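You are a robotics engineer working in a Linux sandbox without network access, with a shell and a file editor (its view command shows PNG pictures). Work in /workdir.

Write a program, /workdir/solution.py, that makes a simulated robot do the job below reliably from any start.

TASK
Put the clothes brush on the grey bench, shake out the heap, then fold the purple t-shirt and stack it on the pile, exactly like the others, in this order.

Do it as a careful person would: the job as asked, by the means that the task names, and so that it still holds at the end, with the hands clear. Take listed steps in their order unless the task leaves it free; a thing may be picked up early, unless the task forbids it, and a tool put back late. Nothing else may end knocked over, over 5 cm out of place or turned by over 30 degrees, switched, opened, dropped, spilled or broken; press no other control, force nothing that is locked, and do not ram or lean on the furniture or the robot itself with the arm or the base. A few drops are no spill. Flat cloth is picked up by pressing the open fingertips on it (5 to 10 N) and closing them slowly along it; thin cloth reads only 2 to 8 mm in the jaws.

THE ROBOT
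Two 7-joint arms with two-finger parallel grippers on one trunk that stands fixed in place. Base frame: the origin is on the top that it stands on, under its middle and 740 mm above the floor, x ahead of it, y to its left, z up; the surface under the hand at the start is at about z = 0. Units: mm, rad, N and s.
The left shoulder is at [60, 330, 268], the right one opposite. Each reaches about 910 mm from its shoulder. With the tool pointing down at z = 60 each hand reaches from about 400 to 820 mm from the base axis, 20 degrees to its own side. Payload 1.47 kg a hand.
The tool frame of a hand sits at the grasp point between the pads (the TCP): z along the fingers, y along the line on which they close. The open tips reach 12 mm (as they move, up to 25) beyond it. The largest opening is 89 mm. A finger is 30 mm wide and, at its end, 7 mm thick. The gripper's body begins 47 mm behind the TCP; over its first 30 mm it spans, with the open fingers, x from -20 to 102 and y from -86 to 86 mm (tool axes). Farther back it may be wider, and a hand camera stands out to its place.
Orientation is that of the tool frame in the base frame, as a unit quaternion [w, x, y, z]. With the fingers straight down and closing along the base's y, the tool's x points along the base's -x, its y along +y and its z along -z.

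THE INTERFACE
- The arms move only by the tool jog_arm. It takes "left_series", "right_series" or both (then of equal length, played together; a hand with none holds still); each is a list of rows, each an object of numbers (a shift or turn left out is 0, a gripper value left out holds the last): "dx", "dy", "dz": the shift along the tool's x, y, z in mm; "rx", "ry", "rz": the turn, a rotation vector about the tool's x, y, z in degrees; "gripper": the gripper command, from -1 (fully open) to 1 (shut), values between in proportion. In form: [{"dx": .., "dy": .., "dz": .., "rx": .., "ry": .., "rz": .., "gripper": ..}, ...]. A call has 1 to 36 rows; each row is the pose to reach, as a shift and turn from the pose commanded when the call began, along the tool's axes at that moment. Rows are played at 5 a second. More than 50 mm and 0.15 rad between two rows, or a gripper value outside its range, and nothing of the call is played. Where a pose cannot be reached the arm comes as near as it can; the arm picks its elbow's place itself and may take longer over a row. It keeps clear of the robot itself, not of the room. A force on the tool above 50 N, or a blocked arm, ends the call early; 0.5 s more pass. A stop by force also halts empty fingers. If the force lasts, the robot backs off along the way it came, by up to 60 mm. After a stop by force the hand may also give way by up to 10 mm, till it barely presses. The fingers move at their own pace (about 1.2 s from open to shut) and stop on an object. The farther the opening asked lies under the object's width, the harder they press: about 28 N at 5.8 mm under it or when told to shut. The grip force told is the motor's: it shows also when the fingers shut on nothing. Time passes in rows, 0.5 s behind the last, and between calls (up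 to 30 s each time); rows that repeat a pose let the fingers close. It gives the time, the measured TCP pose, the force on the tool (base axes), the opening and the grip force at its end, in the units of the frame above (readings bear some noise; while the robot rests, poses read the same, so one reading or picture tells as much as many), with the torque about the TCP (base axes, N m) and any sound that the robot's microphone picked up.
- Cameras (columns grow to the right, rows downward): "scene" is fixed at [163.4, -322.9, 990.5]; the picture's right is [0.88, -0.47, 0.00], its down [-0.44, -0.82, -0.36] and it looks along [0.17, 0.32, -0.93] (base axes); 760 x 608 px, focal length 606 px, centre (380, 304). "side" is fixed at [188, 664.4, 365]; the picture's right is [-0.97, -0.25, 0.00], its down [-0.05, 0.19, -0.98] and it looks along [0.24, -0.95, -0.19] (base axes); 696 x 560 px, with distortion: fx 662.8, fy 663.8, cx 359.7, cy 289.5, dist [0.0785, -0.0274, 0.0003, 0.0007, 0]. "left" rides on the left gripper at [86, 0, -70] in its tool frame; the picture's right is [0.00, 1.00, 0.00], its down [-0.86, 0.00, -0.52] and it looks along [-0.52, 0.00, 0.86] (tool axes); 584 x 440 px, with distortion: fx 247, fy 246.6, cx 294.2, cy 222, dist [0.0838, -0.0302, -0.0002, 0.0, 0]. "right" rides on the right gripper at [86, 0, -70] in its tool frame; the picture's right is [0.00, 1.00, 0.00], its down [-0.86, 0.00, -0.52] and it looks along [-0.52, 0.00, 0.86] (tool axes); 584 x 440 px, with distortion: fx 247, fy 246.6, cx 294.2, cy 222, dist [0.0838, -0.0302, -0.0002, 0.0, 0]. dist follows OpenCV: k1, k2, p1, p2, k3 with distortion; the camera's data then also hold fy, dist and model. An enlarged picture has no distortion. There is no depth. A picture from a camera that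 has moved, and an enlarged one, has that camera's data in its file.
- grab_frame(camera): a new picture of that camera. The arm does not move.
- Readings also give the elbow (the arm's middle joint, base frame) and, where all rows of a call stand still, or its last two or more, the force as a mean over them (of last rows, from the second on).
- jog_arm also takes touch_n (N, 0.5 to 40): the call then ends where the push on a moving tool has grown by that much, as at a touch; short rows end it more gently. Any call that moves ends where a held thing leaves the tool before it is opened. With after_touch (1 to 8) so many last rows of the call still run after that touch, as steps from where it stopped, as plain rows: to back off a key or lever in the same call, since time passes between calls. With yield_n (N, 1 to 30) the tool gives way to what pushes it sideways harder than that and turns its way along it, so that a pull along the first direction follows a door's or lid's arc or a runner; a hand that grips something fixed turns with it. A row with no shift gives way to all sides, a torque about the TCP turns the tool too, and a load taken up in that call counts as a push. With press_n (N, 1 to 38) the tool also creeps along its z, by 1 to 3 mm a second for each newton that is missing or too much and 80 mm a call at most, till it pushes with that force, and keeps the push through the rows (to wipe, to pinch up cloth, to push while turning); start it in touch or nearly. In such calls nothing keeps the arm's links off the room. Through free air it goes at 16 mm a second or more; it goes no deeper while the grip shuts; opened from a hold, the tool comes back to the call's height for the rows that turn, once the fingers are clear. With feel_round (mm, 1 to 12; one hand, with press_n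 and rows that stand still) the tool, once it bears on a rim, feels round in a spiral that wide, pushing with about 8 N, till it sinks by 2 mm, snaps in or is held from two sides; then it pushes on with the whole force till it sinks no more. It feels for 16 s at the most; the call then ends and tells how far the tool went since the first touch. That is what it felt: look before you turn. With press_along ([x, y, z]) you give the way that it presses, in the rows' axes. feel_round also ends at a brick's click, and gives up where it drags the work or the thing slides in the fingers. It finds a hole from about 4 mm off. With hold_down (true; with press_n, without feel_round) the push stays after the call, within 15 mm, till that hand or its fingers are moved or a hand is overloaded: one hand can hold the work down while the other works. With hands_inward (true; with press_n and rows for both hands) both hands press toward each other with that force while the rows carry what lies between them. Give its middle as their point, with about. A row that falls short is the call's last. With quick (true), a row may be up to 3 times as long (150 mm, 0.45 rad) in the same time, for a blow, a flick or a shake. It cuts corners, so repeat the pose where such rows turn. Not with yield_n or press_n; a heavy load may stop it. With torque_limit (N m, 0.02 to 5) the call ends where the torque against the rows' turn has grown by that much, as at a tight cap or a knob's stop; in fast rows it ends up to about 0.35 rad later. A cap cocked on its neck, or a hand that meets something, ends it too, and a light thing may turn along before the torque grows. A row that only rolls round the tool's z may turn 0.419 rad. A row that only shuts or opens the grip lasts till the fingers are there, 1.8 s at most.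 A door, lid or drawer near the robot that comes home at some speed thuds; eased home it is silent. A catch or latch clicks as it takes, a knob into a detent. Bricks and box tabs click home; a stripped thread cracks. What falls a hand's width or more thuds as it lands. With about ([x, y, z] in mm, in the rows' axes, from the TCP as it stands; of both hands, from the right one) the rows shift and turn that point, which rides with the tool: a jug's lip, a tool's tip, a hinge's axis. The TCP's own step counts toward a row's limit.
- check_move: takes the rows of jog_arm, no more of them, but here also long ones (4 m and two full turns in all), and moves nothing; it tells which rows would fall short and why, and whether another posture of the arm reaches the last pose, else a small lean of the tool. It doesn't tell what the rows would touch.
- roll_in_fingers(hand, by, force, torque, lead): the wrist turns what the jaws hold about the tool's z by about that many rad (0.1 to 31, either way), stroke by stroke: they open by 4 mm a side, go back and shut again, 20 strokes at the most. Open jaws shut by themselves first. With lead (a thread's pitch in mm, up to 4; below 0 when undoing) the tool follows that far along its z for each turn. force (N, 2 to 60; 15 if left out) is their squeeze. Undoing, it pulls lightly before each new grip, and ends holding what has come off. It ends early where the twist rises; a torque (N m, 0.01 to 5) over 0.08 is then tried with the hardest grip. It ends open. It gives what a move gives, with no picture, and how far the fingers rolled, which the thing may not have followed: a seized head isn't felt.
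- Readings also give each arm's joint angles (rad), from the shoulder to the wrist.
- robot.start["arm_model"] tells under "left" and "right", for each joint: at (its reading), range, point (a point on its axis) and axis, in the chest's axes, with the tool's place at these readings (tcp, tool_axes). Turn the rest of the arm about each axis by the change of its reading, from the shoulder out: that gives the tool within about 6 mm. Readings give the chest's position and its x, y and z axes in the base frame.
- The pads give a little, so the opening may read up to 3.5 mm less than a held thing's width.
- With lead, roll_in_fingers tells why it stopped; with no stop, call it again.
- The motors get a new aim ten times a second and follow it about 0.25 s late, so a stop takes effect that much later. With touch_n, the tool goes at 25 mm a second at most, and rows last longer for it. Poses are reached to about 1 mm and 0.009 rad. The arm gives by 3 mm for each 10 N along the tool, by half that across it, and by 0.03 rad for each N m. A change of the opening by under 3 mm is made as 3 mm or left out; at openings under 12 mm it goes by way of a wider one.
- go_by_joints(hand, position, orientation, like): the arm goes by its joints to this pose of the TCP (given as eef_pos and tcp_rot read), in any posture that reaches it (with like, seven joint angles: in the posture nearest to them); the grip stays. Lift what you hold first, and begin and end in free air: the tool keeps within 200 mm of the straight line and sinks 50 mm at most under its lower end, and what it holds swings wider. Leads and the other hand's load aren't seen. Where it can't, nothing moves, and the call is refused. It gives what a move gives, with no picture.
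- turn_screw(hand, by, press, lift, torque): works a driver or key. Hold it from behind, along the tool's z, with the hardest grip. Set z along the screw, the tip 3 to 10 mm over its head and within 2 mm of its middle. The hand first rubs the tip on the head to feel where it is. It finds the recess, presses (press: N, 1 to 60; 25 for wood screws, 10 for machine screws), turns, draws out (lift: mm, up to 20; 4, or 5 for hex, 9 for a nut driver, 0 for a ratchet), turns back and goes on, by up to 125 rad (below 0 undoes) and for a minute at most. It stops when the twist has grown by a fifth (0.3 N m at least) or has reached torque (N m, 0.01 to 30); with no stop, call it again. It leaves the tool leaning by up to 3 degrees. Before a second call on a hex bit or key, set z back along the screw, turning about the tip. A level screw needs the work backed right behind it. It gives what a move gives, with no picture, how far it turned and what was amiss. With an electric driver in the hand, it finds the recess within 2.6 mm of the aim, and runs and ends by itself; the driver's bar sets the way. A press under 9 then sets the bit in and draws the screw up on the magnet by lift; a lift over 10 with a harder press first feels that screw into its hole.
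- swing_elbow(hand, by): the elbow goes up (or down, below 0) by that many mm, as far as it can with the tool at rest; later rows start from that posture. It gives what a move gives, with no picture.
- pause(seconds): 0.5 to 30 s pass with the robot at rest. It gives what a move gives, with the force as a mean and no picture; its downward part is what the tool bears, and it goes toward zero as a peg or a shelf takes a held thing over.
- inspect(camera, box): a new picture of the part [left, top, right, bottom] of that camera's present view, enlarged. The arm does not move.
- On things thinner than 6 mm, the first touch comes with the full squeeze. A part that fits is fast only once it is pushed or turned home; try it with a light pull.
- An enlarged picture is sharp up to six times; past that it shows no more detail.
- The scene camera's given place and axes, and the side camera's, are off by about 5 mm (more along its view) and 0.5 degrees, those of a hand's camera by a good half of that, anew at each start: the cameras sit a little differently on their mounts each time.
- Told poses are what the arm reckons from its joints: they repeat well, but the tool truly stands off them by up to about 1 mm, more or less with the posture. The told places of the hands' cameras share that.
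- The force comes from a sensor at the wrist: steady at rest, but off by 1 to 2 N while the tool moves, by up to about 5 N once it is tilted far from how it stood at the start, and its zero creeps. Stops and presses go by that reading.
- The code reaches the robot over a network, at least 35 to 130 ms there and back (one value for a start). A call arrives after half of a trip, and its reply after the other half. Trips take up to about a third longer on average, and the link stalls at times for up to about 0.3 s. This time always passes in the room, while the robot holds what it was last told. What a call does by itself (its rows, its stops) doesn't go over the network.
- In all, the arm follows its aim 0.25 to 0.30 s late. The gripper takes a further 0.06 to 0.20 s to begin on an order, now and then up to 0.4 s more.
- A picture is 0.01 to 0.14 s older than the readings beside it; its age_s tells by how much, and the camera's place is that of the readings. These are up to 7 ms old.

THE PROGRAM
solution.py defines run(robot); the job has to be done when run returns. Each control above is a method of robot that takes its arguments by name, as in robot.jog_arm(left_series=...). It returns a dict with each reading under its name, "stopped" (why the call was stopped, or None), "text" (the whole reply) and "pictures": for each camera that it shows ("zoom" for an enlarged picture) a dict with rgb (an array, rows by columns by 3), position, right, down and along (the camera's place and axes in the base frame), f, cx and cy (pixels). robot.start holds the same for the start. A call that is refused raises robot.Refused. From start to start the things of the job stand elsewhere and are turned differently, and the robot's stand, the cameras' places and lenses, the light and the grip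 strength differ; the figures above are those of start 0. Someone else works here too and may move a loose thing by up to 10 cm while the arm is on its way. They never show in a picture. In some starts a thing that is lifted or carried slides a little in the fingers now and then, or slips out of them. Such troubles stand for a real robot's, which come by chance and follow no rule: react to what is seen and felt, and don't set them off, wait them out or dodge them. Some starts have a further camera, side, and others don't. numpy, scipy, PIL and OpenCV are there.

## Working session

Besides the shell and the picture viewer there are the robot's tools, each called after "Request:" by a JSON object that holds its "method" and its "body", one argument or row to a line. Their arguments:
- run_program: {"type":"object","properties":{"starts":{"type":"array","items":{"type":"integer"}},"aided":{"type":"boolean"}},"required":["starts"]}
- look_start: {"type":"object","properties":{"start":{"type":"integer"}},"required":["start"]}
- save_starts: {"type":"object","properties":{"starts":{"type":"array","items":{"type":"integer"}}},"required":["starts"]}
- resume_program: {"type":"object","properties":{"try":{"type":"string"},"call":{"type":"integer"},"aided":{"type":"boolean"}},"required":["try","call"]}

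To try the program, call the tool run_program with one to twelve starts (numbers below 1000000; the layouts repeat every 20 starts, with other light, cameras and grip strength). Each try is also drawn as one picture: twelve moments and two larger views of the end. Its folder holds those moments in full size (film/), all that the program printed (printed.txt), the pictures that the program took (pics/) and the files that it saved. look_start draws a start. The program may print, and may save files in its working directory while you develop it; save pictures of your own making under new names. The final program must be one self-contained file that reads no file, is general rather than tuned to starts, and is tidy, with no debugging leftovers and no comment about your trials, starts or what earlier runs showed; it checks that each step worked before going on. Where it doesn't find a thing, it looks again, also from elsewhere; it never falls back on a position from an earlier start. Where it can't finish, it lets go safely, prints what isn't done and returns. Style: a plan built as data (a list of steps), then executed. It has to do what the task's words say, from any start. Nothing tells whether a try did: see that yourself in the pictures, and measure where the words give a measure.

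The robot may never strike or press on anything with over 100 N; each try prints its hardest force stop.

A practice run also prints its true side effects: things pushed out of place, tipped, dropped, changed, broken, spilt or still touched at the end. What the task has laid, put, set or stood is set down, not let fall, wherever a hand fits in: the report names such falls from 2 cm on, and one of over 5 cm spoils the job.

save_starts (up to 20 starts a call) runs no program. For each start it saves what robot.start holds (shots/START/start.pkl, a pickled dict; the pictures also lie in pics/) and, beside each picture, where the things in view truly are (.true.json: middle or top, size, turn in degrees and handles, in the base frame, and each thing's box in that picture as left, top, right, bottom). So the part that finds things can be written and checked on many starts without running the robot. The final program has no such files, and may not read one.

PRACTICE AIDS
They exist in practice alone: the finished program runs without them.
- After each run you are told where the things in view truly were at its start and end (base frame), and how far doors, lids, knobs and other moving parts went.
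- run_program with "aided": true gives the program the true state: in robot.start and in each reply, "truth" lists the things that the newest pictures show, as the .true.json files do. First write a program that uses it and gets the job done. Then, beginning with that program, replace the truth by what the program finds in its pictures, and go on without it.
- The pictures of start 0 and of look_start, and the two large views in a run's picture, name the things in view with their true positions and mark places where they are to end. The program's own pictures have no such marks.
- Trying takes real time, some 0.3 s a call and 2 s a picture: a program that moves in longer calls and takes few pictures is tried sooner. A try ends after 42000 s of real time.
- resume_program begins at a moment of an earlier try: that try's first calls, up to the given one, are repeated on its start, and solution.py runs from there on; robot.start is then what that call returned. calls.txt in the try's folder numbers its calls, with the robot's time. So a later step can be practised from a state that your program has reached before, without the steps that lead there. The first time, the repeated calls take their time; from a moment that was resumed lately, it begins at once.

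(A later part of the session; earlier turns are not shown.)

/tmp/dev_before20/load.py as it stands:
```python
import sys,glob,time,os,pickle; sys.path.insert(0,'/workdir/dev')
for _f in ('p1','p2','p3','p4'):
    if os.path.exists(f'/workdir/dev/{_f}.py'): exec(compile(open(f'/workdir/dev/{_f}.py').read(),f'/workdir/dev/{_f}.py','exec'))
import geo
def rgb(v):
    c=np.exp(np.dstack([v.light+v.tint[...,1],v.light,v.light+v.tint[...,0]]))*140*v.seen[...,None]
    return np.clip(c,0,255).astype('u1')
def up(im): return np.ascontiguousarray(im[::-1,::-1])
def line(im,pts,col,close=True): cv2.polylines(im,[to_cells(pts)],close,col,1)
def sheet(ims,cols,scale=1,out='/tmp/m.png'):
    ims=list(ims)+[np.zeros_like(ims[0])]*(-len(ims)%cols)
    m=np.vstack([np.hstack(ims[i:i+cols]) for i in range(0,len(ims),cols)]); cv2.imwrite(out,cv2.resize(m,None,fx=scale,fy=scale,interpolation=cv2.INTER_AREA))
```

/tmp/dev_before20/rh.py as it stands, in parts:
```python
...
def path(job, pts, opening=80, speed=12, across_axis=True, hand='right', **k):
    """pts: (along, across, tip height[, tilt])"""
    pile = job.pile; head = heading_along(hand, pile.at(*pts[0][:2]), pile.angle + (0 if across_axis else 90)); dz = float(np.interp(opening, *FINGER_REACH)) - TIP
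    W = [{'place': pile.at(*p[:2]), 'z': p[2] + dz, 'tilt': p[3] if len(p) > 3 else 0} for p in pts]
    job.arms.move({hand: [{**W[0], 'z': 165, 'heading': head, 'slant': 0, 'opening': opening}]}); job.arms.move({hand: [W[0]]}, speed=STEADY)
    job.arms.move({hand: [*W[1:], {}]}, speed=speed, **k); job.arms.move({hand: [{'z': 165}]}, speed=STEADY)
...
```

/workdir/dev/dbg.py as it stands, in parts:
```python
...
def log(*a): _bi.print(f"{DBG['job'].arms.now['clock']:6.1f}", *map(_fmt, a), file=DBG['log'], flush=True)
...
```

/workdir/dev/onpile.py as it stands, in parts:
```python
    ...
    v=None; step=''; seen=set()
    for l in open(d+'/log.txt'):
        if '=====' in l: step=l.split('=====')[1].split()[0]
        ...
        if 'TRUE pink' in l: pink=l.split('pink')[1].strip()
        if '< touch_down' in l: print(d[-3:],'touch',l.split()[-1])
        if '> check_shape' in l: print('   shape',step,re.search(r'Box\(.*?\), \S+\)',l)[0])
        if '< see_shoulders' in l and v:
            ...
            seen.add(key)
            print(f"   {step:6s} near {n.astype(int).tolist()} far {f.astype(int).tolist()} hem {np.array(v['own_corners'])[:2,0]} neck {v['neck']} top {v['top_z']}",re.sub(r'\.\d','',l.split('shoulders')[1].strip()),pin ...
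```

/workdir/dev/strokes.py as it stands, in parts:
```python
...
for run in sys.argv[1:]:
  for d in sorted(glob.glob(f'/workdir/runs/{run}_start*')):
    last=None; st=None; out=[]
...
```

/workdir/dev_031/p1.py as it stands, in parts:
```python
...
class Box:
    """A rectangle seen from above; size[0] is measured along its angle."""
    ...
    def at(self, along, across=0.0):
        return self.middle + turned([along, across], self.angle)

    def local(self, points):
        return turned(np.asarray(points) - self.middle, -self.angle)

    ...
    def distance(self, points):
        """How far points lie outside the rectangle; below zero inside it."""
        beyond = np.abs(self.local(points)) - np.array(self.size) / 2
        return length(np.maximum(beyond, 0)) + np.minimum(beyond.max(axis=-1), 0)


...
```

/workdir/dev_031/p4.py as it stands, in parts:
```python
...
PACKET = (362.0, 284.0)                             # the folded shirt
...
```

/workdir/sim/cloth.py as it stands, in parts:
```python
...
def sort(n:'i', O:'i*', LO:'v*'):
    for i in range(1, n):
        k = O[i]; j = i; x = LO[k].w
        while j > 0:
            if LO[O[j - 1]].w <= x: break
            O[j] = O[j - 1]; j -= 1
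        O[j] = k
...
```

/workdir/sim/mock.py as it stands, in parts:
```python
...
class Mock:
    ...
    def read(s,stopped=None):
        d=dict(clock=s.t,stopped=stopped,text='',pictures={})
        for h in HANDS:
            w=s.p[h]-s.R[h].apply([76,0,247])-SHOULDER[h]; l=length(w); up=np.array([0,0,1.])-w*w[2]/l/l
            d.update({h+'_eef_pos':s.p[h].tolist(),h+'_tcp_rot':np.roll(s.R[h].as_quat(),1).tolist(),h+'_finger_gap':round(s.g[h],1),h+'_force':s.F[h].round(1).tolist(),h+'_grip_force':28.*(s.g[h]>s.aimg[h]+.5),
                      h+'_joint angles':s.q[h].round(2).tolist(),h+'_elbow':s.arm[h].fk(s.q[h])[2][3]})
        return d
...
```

View /tmp/m.png

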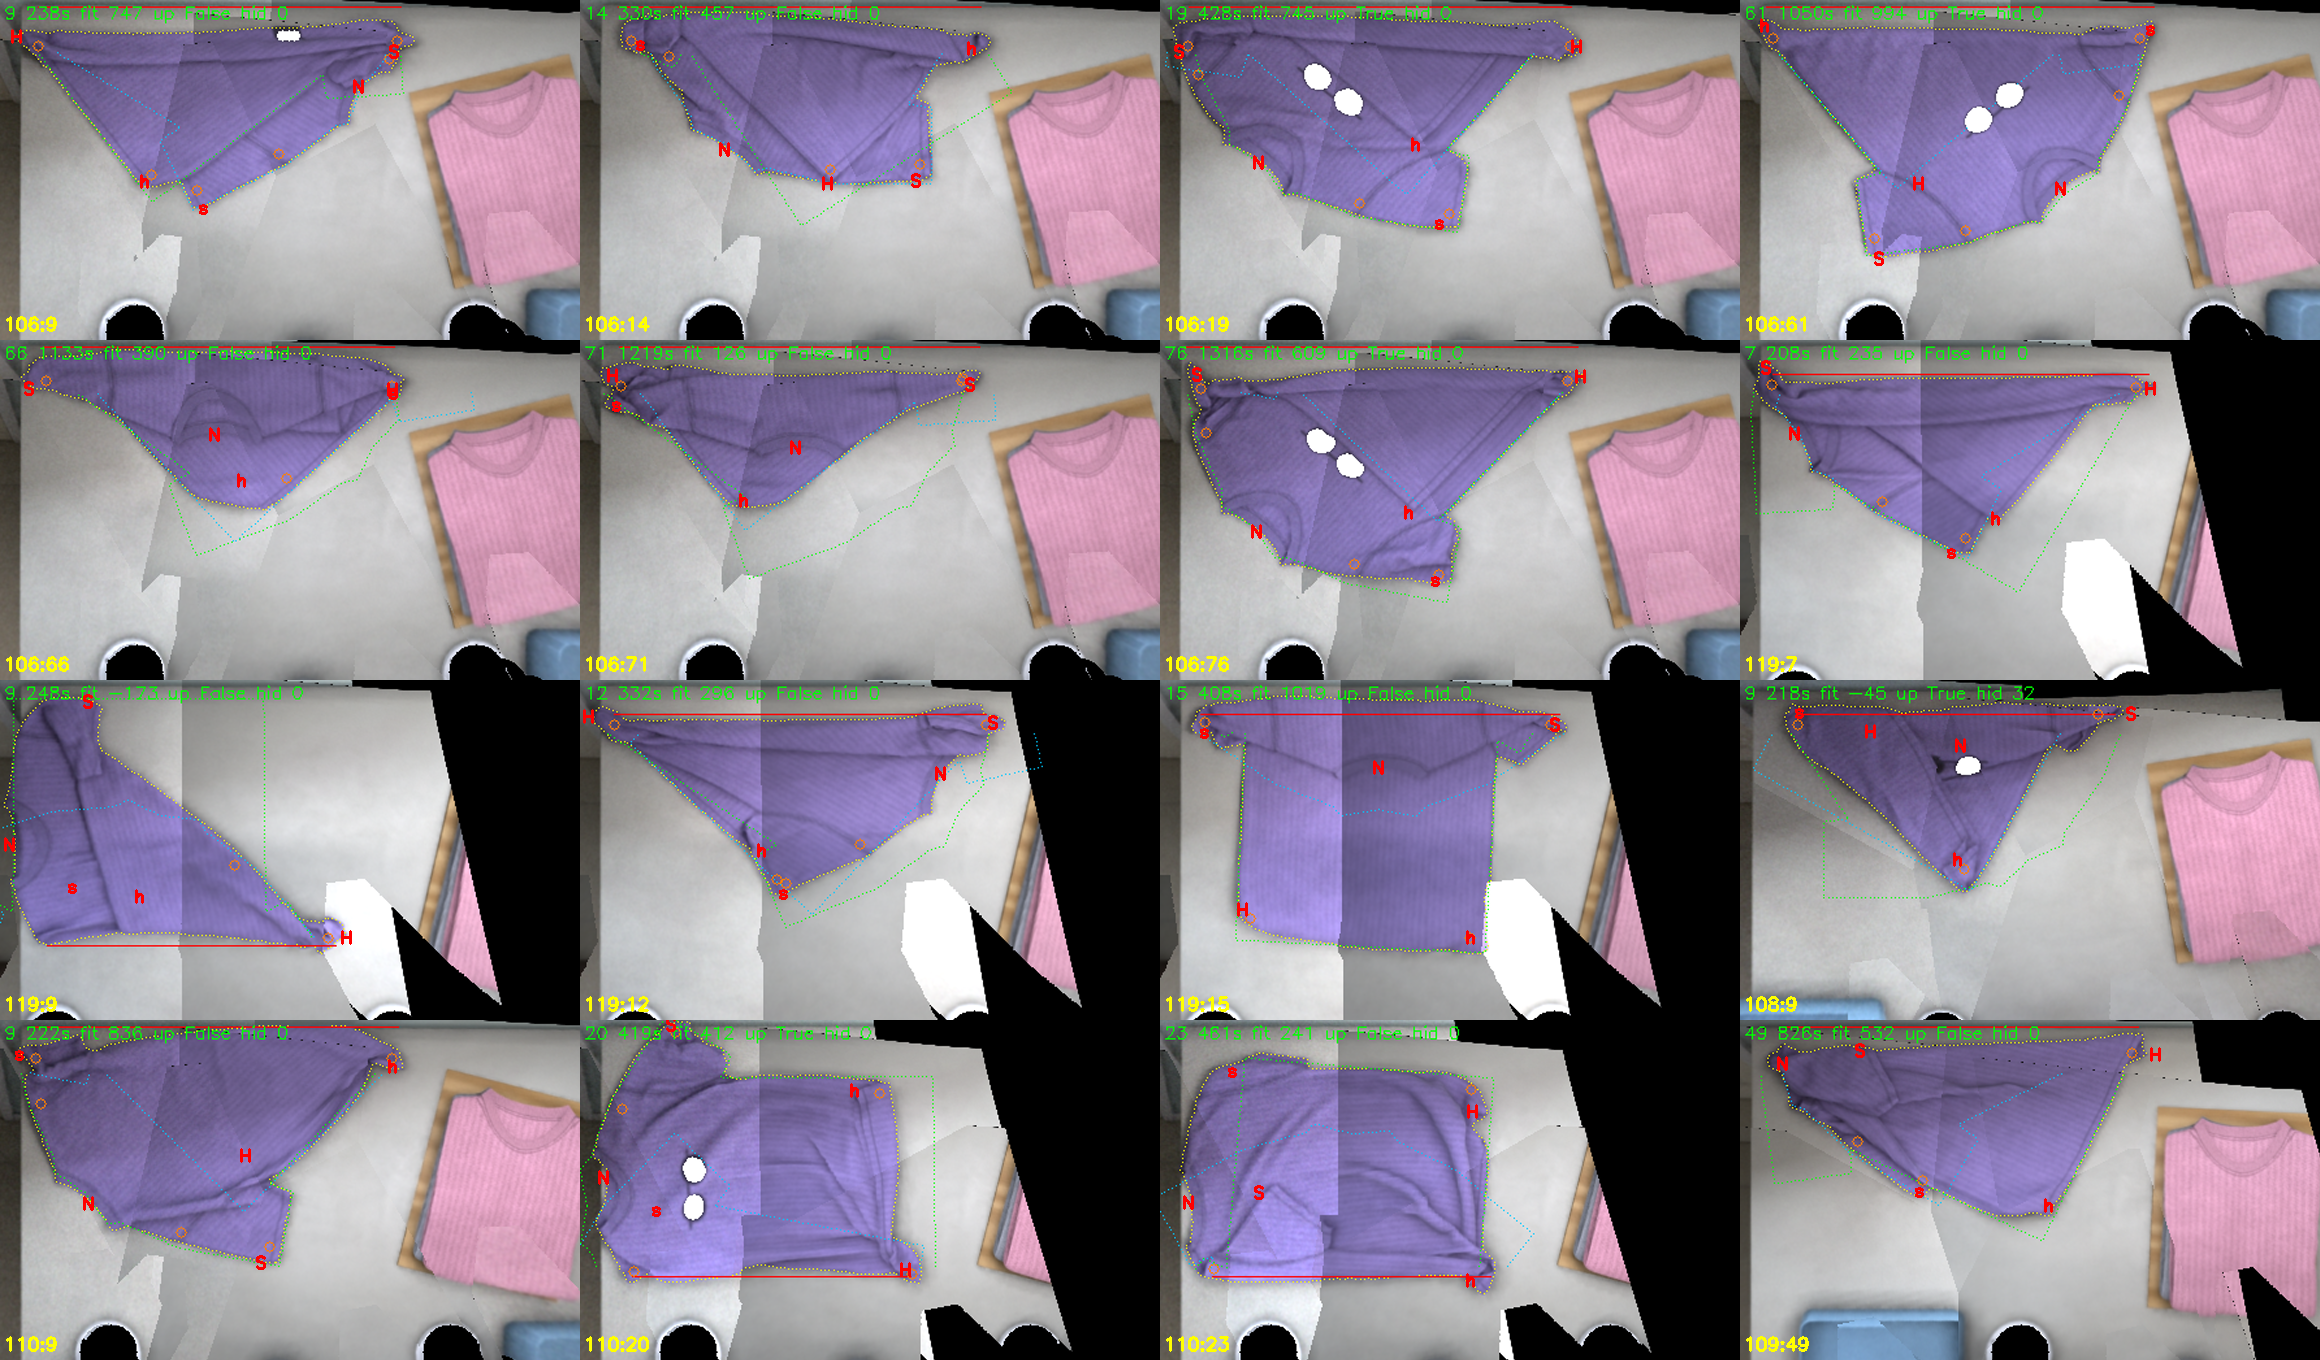

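```bash
cd /workdir; grep -n "HEM_SHORT =\|OVERHANG =\|^PACKET" dev_017/p4.py; grep -n -A8 "def stack" dev_017/p4.py | cut -c1-170; grep -n "TUNE" dev_017/p4.py dev_017/e11.py | head; cat > /tmp/h.py <<'EOF'
import sys; sys.path.insert(0,'/workdir/dev')
from load import *
import re,ast
for run in ('017','031'):
  for d in sorted(glob.glob(f'/workdir/runs/{run}_start*')):
    L=open(d+'/log.txt').read().split('\n')
    for i,l in enumerate(L):
        if '< touch_down' in l:
            B=lambda x: (lambda v: Box(np.array(v[0]),v[1],v[2]))(ast.literal_eval(re.search(r'Box(\(\[.*?\], \(.*?\), \S+?\))',x)[1]))
            pk=B([x for x in L[:i] if '> check_shape' in x][-1]); pile=B([x for x in L[:i] if '< find' in x][-1]); pile.size=PACKET
            tv=lambda x: ast.literal_eval(re.sub(r'(\w+):',r'"\1":',x.split('TRUE ')[1]))
            T=[x for x in L[i:] if 'TRUE {' in x]
            if not T: continue
            b=tv([x for x in L[:i] if 'TRUE {' in x][-1]); c=np.array(tv(T[0])['corners']); n=c[np.argsort(c[:,0])[:2]]
            bc=pk.local(b['corners']); fold=np.sort(bc[:,0])[:2].mean()+pk.size[0]/2; neck=pk.local(b['neck'])[0]-pk.size[0]/2; hem=pk.local(b['own_corners'])[:2,0]-pk.size[0]/2
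            print(run,d[-3:],'touch',l.split()[-1],f'L {pk.size[0]:.0f} W {pk.size[1]:.0f} foldend-pile {pile.distance(pk.at(-pk.size[0]/2)):.0f} true fold {fold:+.0f} neck {neck:+.0f} hem {hem.round()} top {b["top_z"]} | near {n[:,0].mean():.0f} across {n[:,1].mean():.0f} pile angle {pile.angle:.0f}')
EOF
python3 /tmp/h.py
```

```text
8:PACKET = (362.0, 284.0)                             # the folded shirt
598:    def stack(self):
599-        """Hung by its open end and laid down away from the robot, the packet turns face up."""
600-        packet, pile = self.packet, self.pile
601-        bar, back = self.arms.bar(), -direction(packet.angle)
602-        hang = packet.size[0] - TUNE["short"] - TUNE["hem_in"]
603-        lifted = bar[:2] + 0.8 * hang * back + [0.9 * (150 - self.room.leeway("right")), 0]
604-        top, low, turn = PILE_HEIGHT + hang + 10, PILE_HEIGHT + 28, pile.angle + 180 - packet.angle
605-        start, end = self.touch_down(bar[5], top - 10), hang + TUNE["fold"]
606-        turning_place = np.array([min(300, self.room.back - 380), lifted[1]])
dev_017/p4.py:14:TUNE = dict(short=95.0, hem_in=32.0, inset=18.0, thick=9.0, touch=-200.0, fold=-191.0, sweep=55.0, rise=8.0, sleeve=120.0)
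dev_017/p4.py:503:        for (hand, (grip, _)), radius, brush in zip(spots.items(), beyond, (TUNE["sleeve"], 20)):
dev_017/p4.py:566:        end = seen - (TUNE["short"] + HEM_BITE - 3) * along
dev_017/p4.py:585:        along = packet.size[0] / 2 - TUNE["short"] - TUNE["hem_in"]
dev_017/p4.py:586:        spots = {hand: packet.at(along, across) for hand, across in self.within_sides(packet, along - 20, TUNE["inset"]).items()}
dev_017/p4.py:587:        self.scoop(spots, packet.angle + 180, 86, TUNE["thick"], 22)
dev_017/p4.py:591:        for along in np.arange(TUNE["touch"], -130, 2.0):
dev_017/p4.py:602:        hang = packet.size[0] - TUNE["short"] - TUNE["hem_in"]
dev_017/p4.py:605:        start, end = self.touch_down(bar[5], top - 10), hang + TUNE["fold"]
dev_017/p4.py:617:                         {"place": pile.at(end + 20), "z": low + TUNE["rise"], "slant": -10, "opening": 56}, {},
017 t60 touch -200.0 L 377 W 286 foldend-pile 287 true fold +16 neck -10 hem [-79. -85.] top 49.0 | near -232 across 2 pile angle -2
017 t61 touch -200.0 L 387 W 286 foldend-pile 229 true fold +10 neck -17 hem [-112. -115.] top 48.0 | near -241 across -1 pile angle -4
017 t63 touch -166.0 L 372 W 289 foldend-pile 176 true fold +17 neck -14 hem [-91. -88.] top 44.0 | near -186 across -10 pile angle 4
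017 t66 touch -162.0 L 378 W 281 foldend-pile 151 true fold +12 neck -8 hem [-108. -110.] top 51.0 | near -220 across -2 pile angle 15
017 t68 touch -200.0 L 364 W 287 foldend-pile 43 true fold -1 neck -12 hem [-92. -85.] top 49.0 | near -238 across -12 pile angle 10
017 t70 touch -200.0 L 373 W 314 foldend-pile 183 true fold +13 neck -10 hem [ -92. -102.] top 50.0 | near -238 across -2 pile angle -12
017 t71 touch -200.0 L 376 W 286 foldend-pile -136 true fold +17 neck -16 hem [-104.  -93.] top 79.0 | near -238 across -2 pile angle 6
017 t71 touch -150.0 L 375 W 291 foldend-pile -54 true fold +11 neck -15 hem [-88. -98.] top 77.0 | near -188 across 19 pile angle -18
017 t74 touch -200.0 L 374 W 278 foldend-pile 255 true fold +9 neck -15 hem [ -95. -122.] top 46.0 | near -234 across 16 pile angle 16
017 t78 touch -200.0 L 390 W 305 foldend-pile 201 true fold +14 neck -13 hem [-106. -130.] top 43.0 | near -232 across -4 pile angle -2
017 t79 touch -200.0 L 376 W 295 foldend-pile 324 true fold +9 neck -13 hem [ -96. -114.] top 58.0 | near -234 across -2 pile angle -12
031 100 touch -198.0 L 370 W 304 foldend-pile 285 true fold +12 neck -17 hem [-91. -98.] top 49.0 | near -170 across -14 pile angle -2
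031 100 touch -200.0 L 373 W 298 foldend-pile 279 true fold +9 neck -18 hem [-84. -71.] top 41.0 | near -172 across -20 pile angle -2
031 106 touch -162.0 L 379 W 298 foldend-pile 139 true fold +12 neck -16 hem [-95. -73.] top 46.0 | near -176 across -8 pile angle 14
031 107 touch -176.0 L 383 W 294 foldend-pile 217 true fold +17 neck -14 hem [-75. -99.] top 42.0 | near -172 across -5 pile angle -7
031 108 touch -200.0 L 360 W 292 foldend-pile 43 true fold -5 neck -18 hem [-84. -80.] top 39.0 | near -196 across 9 pile angle 10
031 109 touch -200.0 L 366 W 294 foldend-pile -76 true fold +9 neck -16 hem [ -81. -107.] top 76.0 | near -196 across -10 pile angle -2
031 110 touch -200.0 L 375 W 302 foldend-pile 181 true fold +17 neck -18 hem [-89. -74.] top 43.0 | near -172 across -7 pile angle -13
031 112 touch -172.0 L 367 W 300 foldend-pile 347 true fold +6 neck -23 hem [-78. -80.] top 46.0 | near -167 across 21 pile angle 6
031 118 touch -200.0 L 380 W 302 foldend-pile 203 true fold +13 neck -14 hem [-85. -88.] top 45.0 | near -174 across -2 pile angle -2
031 119 touch -200.0 L 377 W 302 foldend-pile 312 true fold +18 neck -14 hem [-84. -99.] top 44.0 | near -154 across -0 pile angle -12
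```

```bash
cd /workdir; python3 - <<'EOF'
import json,glob,collections
names=collections.defaultdict(dict)
for f in glob.glob('/workdir/shots/*/**/*.true.json',recursive=True):
    s=int(f.split('/')[3]); T=json.load(open(f))
    for t in T: names[t['name']][s%20]=t
for n,v in names.items():
    if 'basket' in n: print(n,{k:(t.get('centre') or t.get('top'),t.get('size')) for k,t in sorted(v.items())})
print([ (n,(v[1].get('centre') or v[1].get('top')),v[1].get('size')) for n,v in names.items() if 1 in v])
EOF
ls runs | grep -E "start(1|21|41|61|81)$"; ls runs/026_start81 | tr '\n' ' '; grep -rl "basket" runs/*/ 2>/dev/null | head
```

```text
006_start1
009_start1
010_start1
012_start1
013_start21
014_start1
016_start1
017_start61
023_start1
023_start21
023_start61
024_start1
024_start21
024_start61
026_start81
calls.txt d01.png d02.png d03.png d04.png d05.png d06.png d07.png d08.png d09.png d10.png d11.png d12.png d13.png d14.png d15.png d16.png d17.png d18.png d19.png d20.png d21.png d22.png d23.png d24.png d25.png d26.png d27.png d28.png d29.png d30.png d31.png d32.png d33.png d34.png d35.png d36.png d37.png film film.png log.txt pics printed.txt s01.jpg s02.jpg s03.jpg s04.jpg s05.jpg s06.jpg s07.jpg s08.jpg s09.jpg s10.jpg s11.jpg s12.jpg s13.jpg s14.jpg s15.jpg s16.jpg s17.jpg s18.jpg s19.jpg s20.jpg s21.jpg s22.jpg s23.jpg s24.jpg s25.jpg s26.jpg s27.jpg s28.jpg s29.jpg s30.jpg seq.png solution.py runs/023_start1/solution.py
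runs/023_start21/solution.py
runs/023_start61/solution.py
runs/024_start1/solution.py
runs/024_start21/solution.py
runs/024_start61/solution.pyTraceback (most recent call last):
  File "<stdin>", line 5, in <module>
TypeError: string indices must be integers, not 'str'
```

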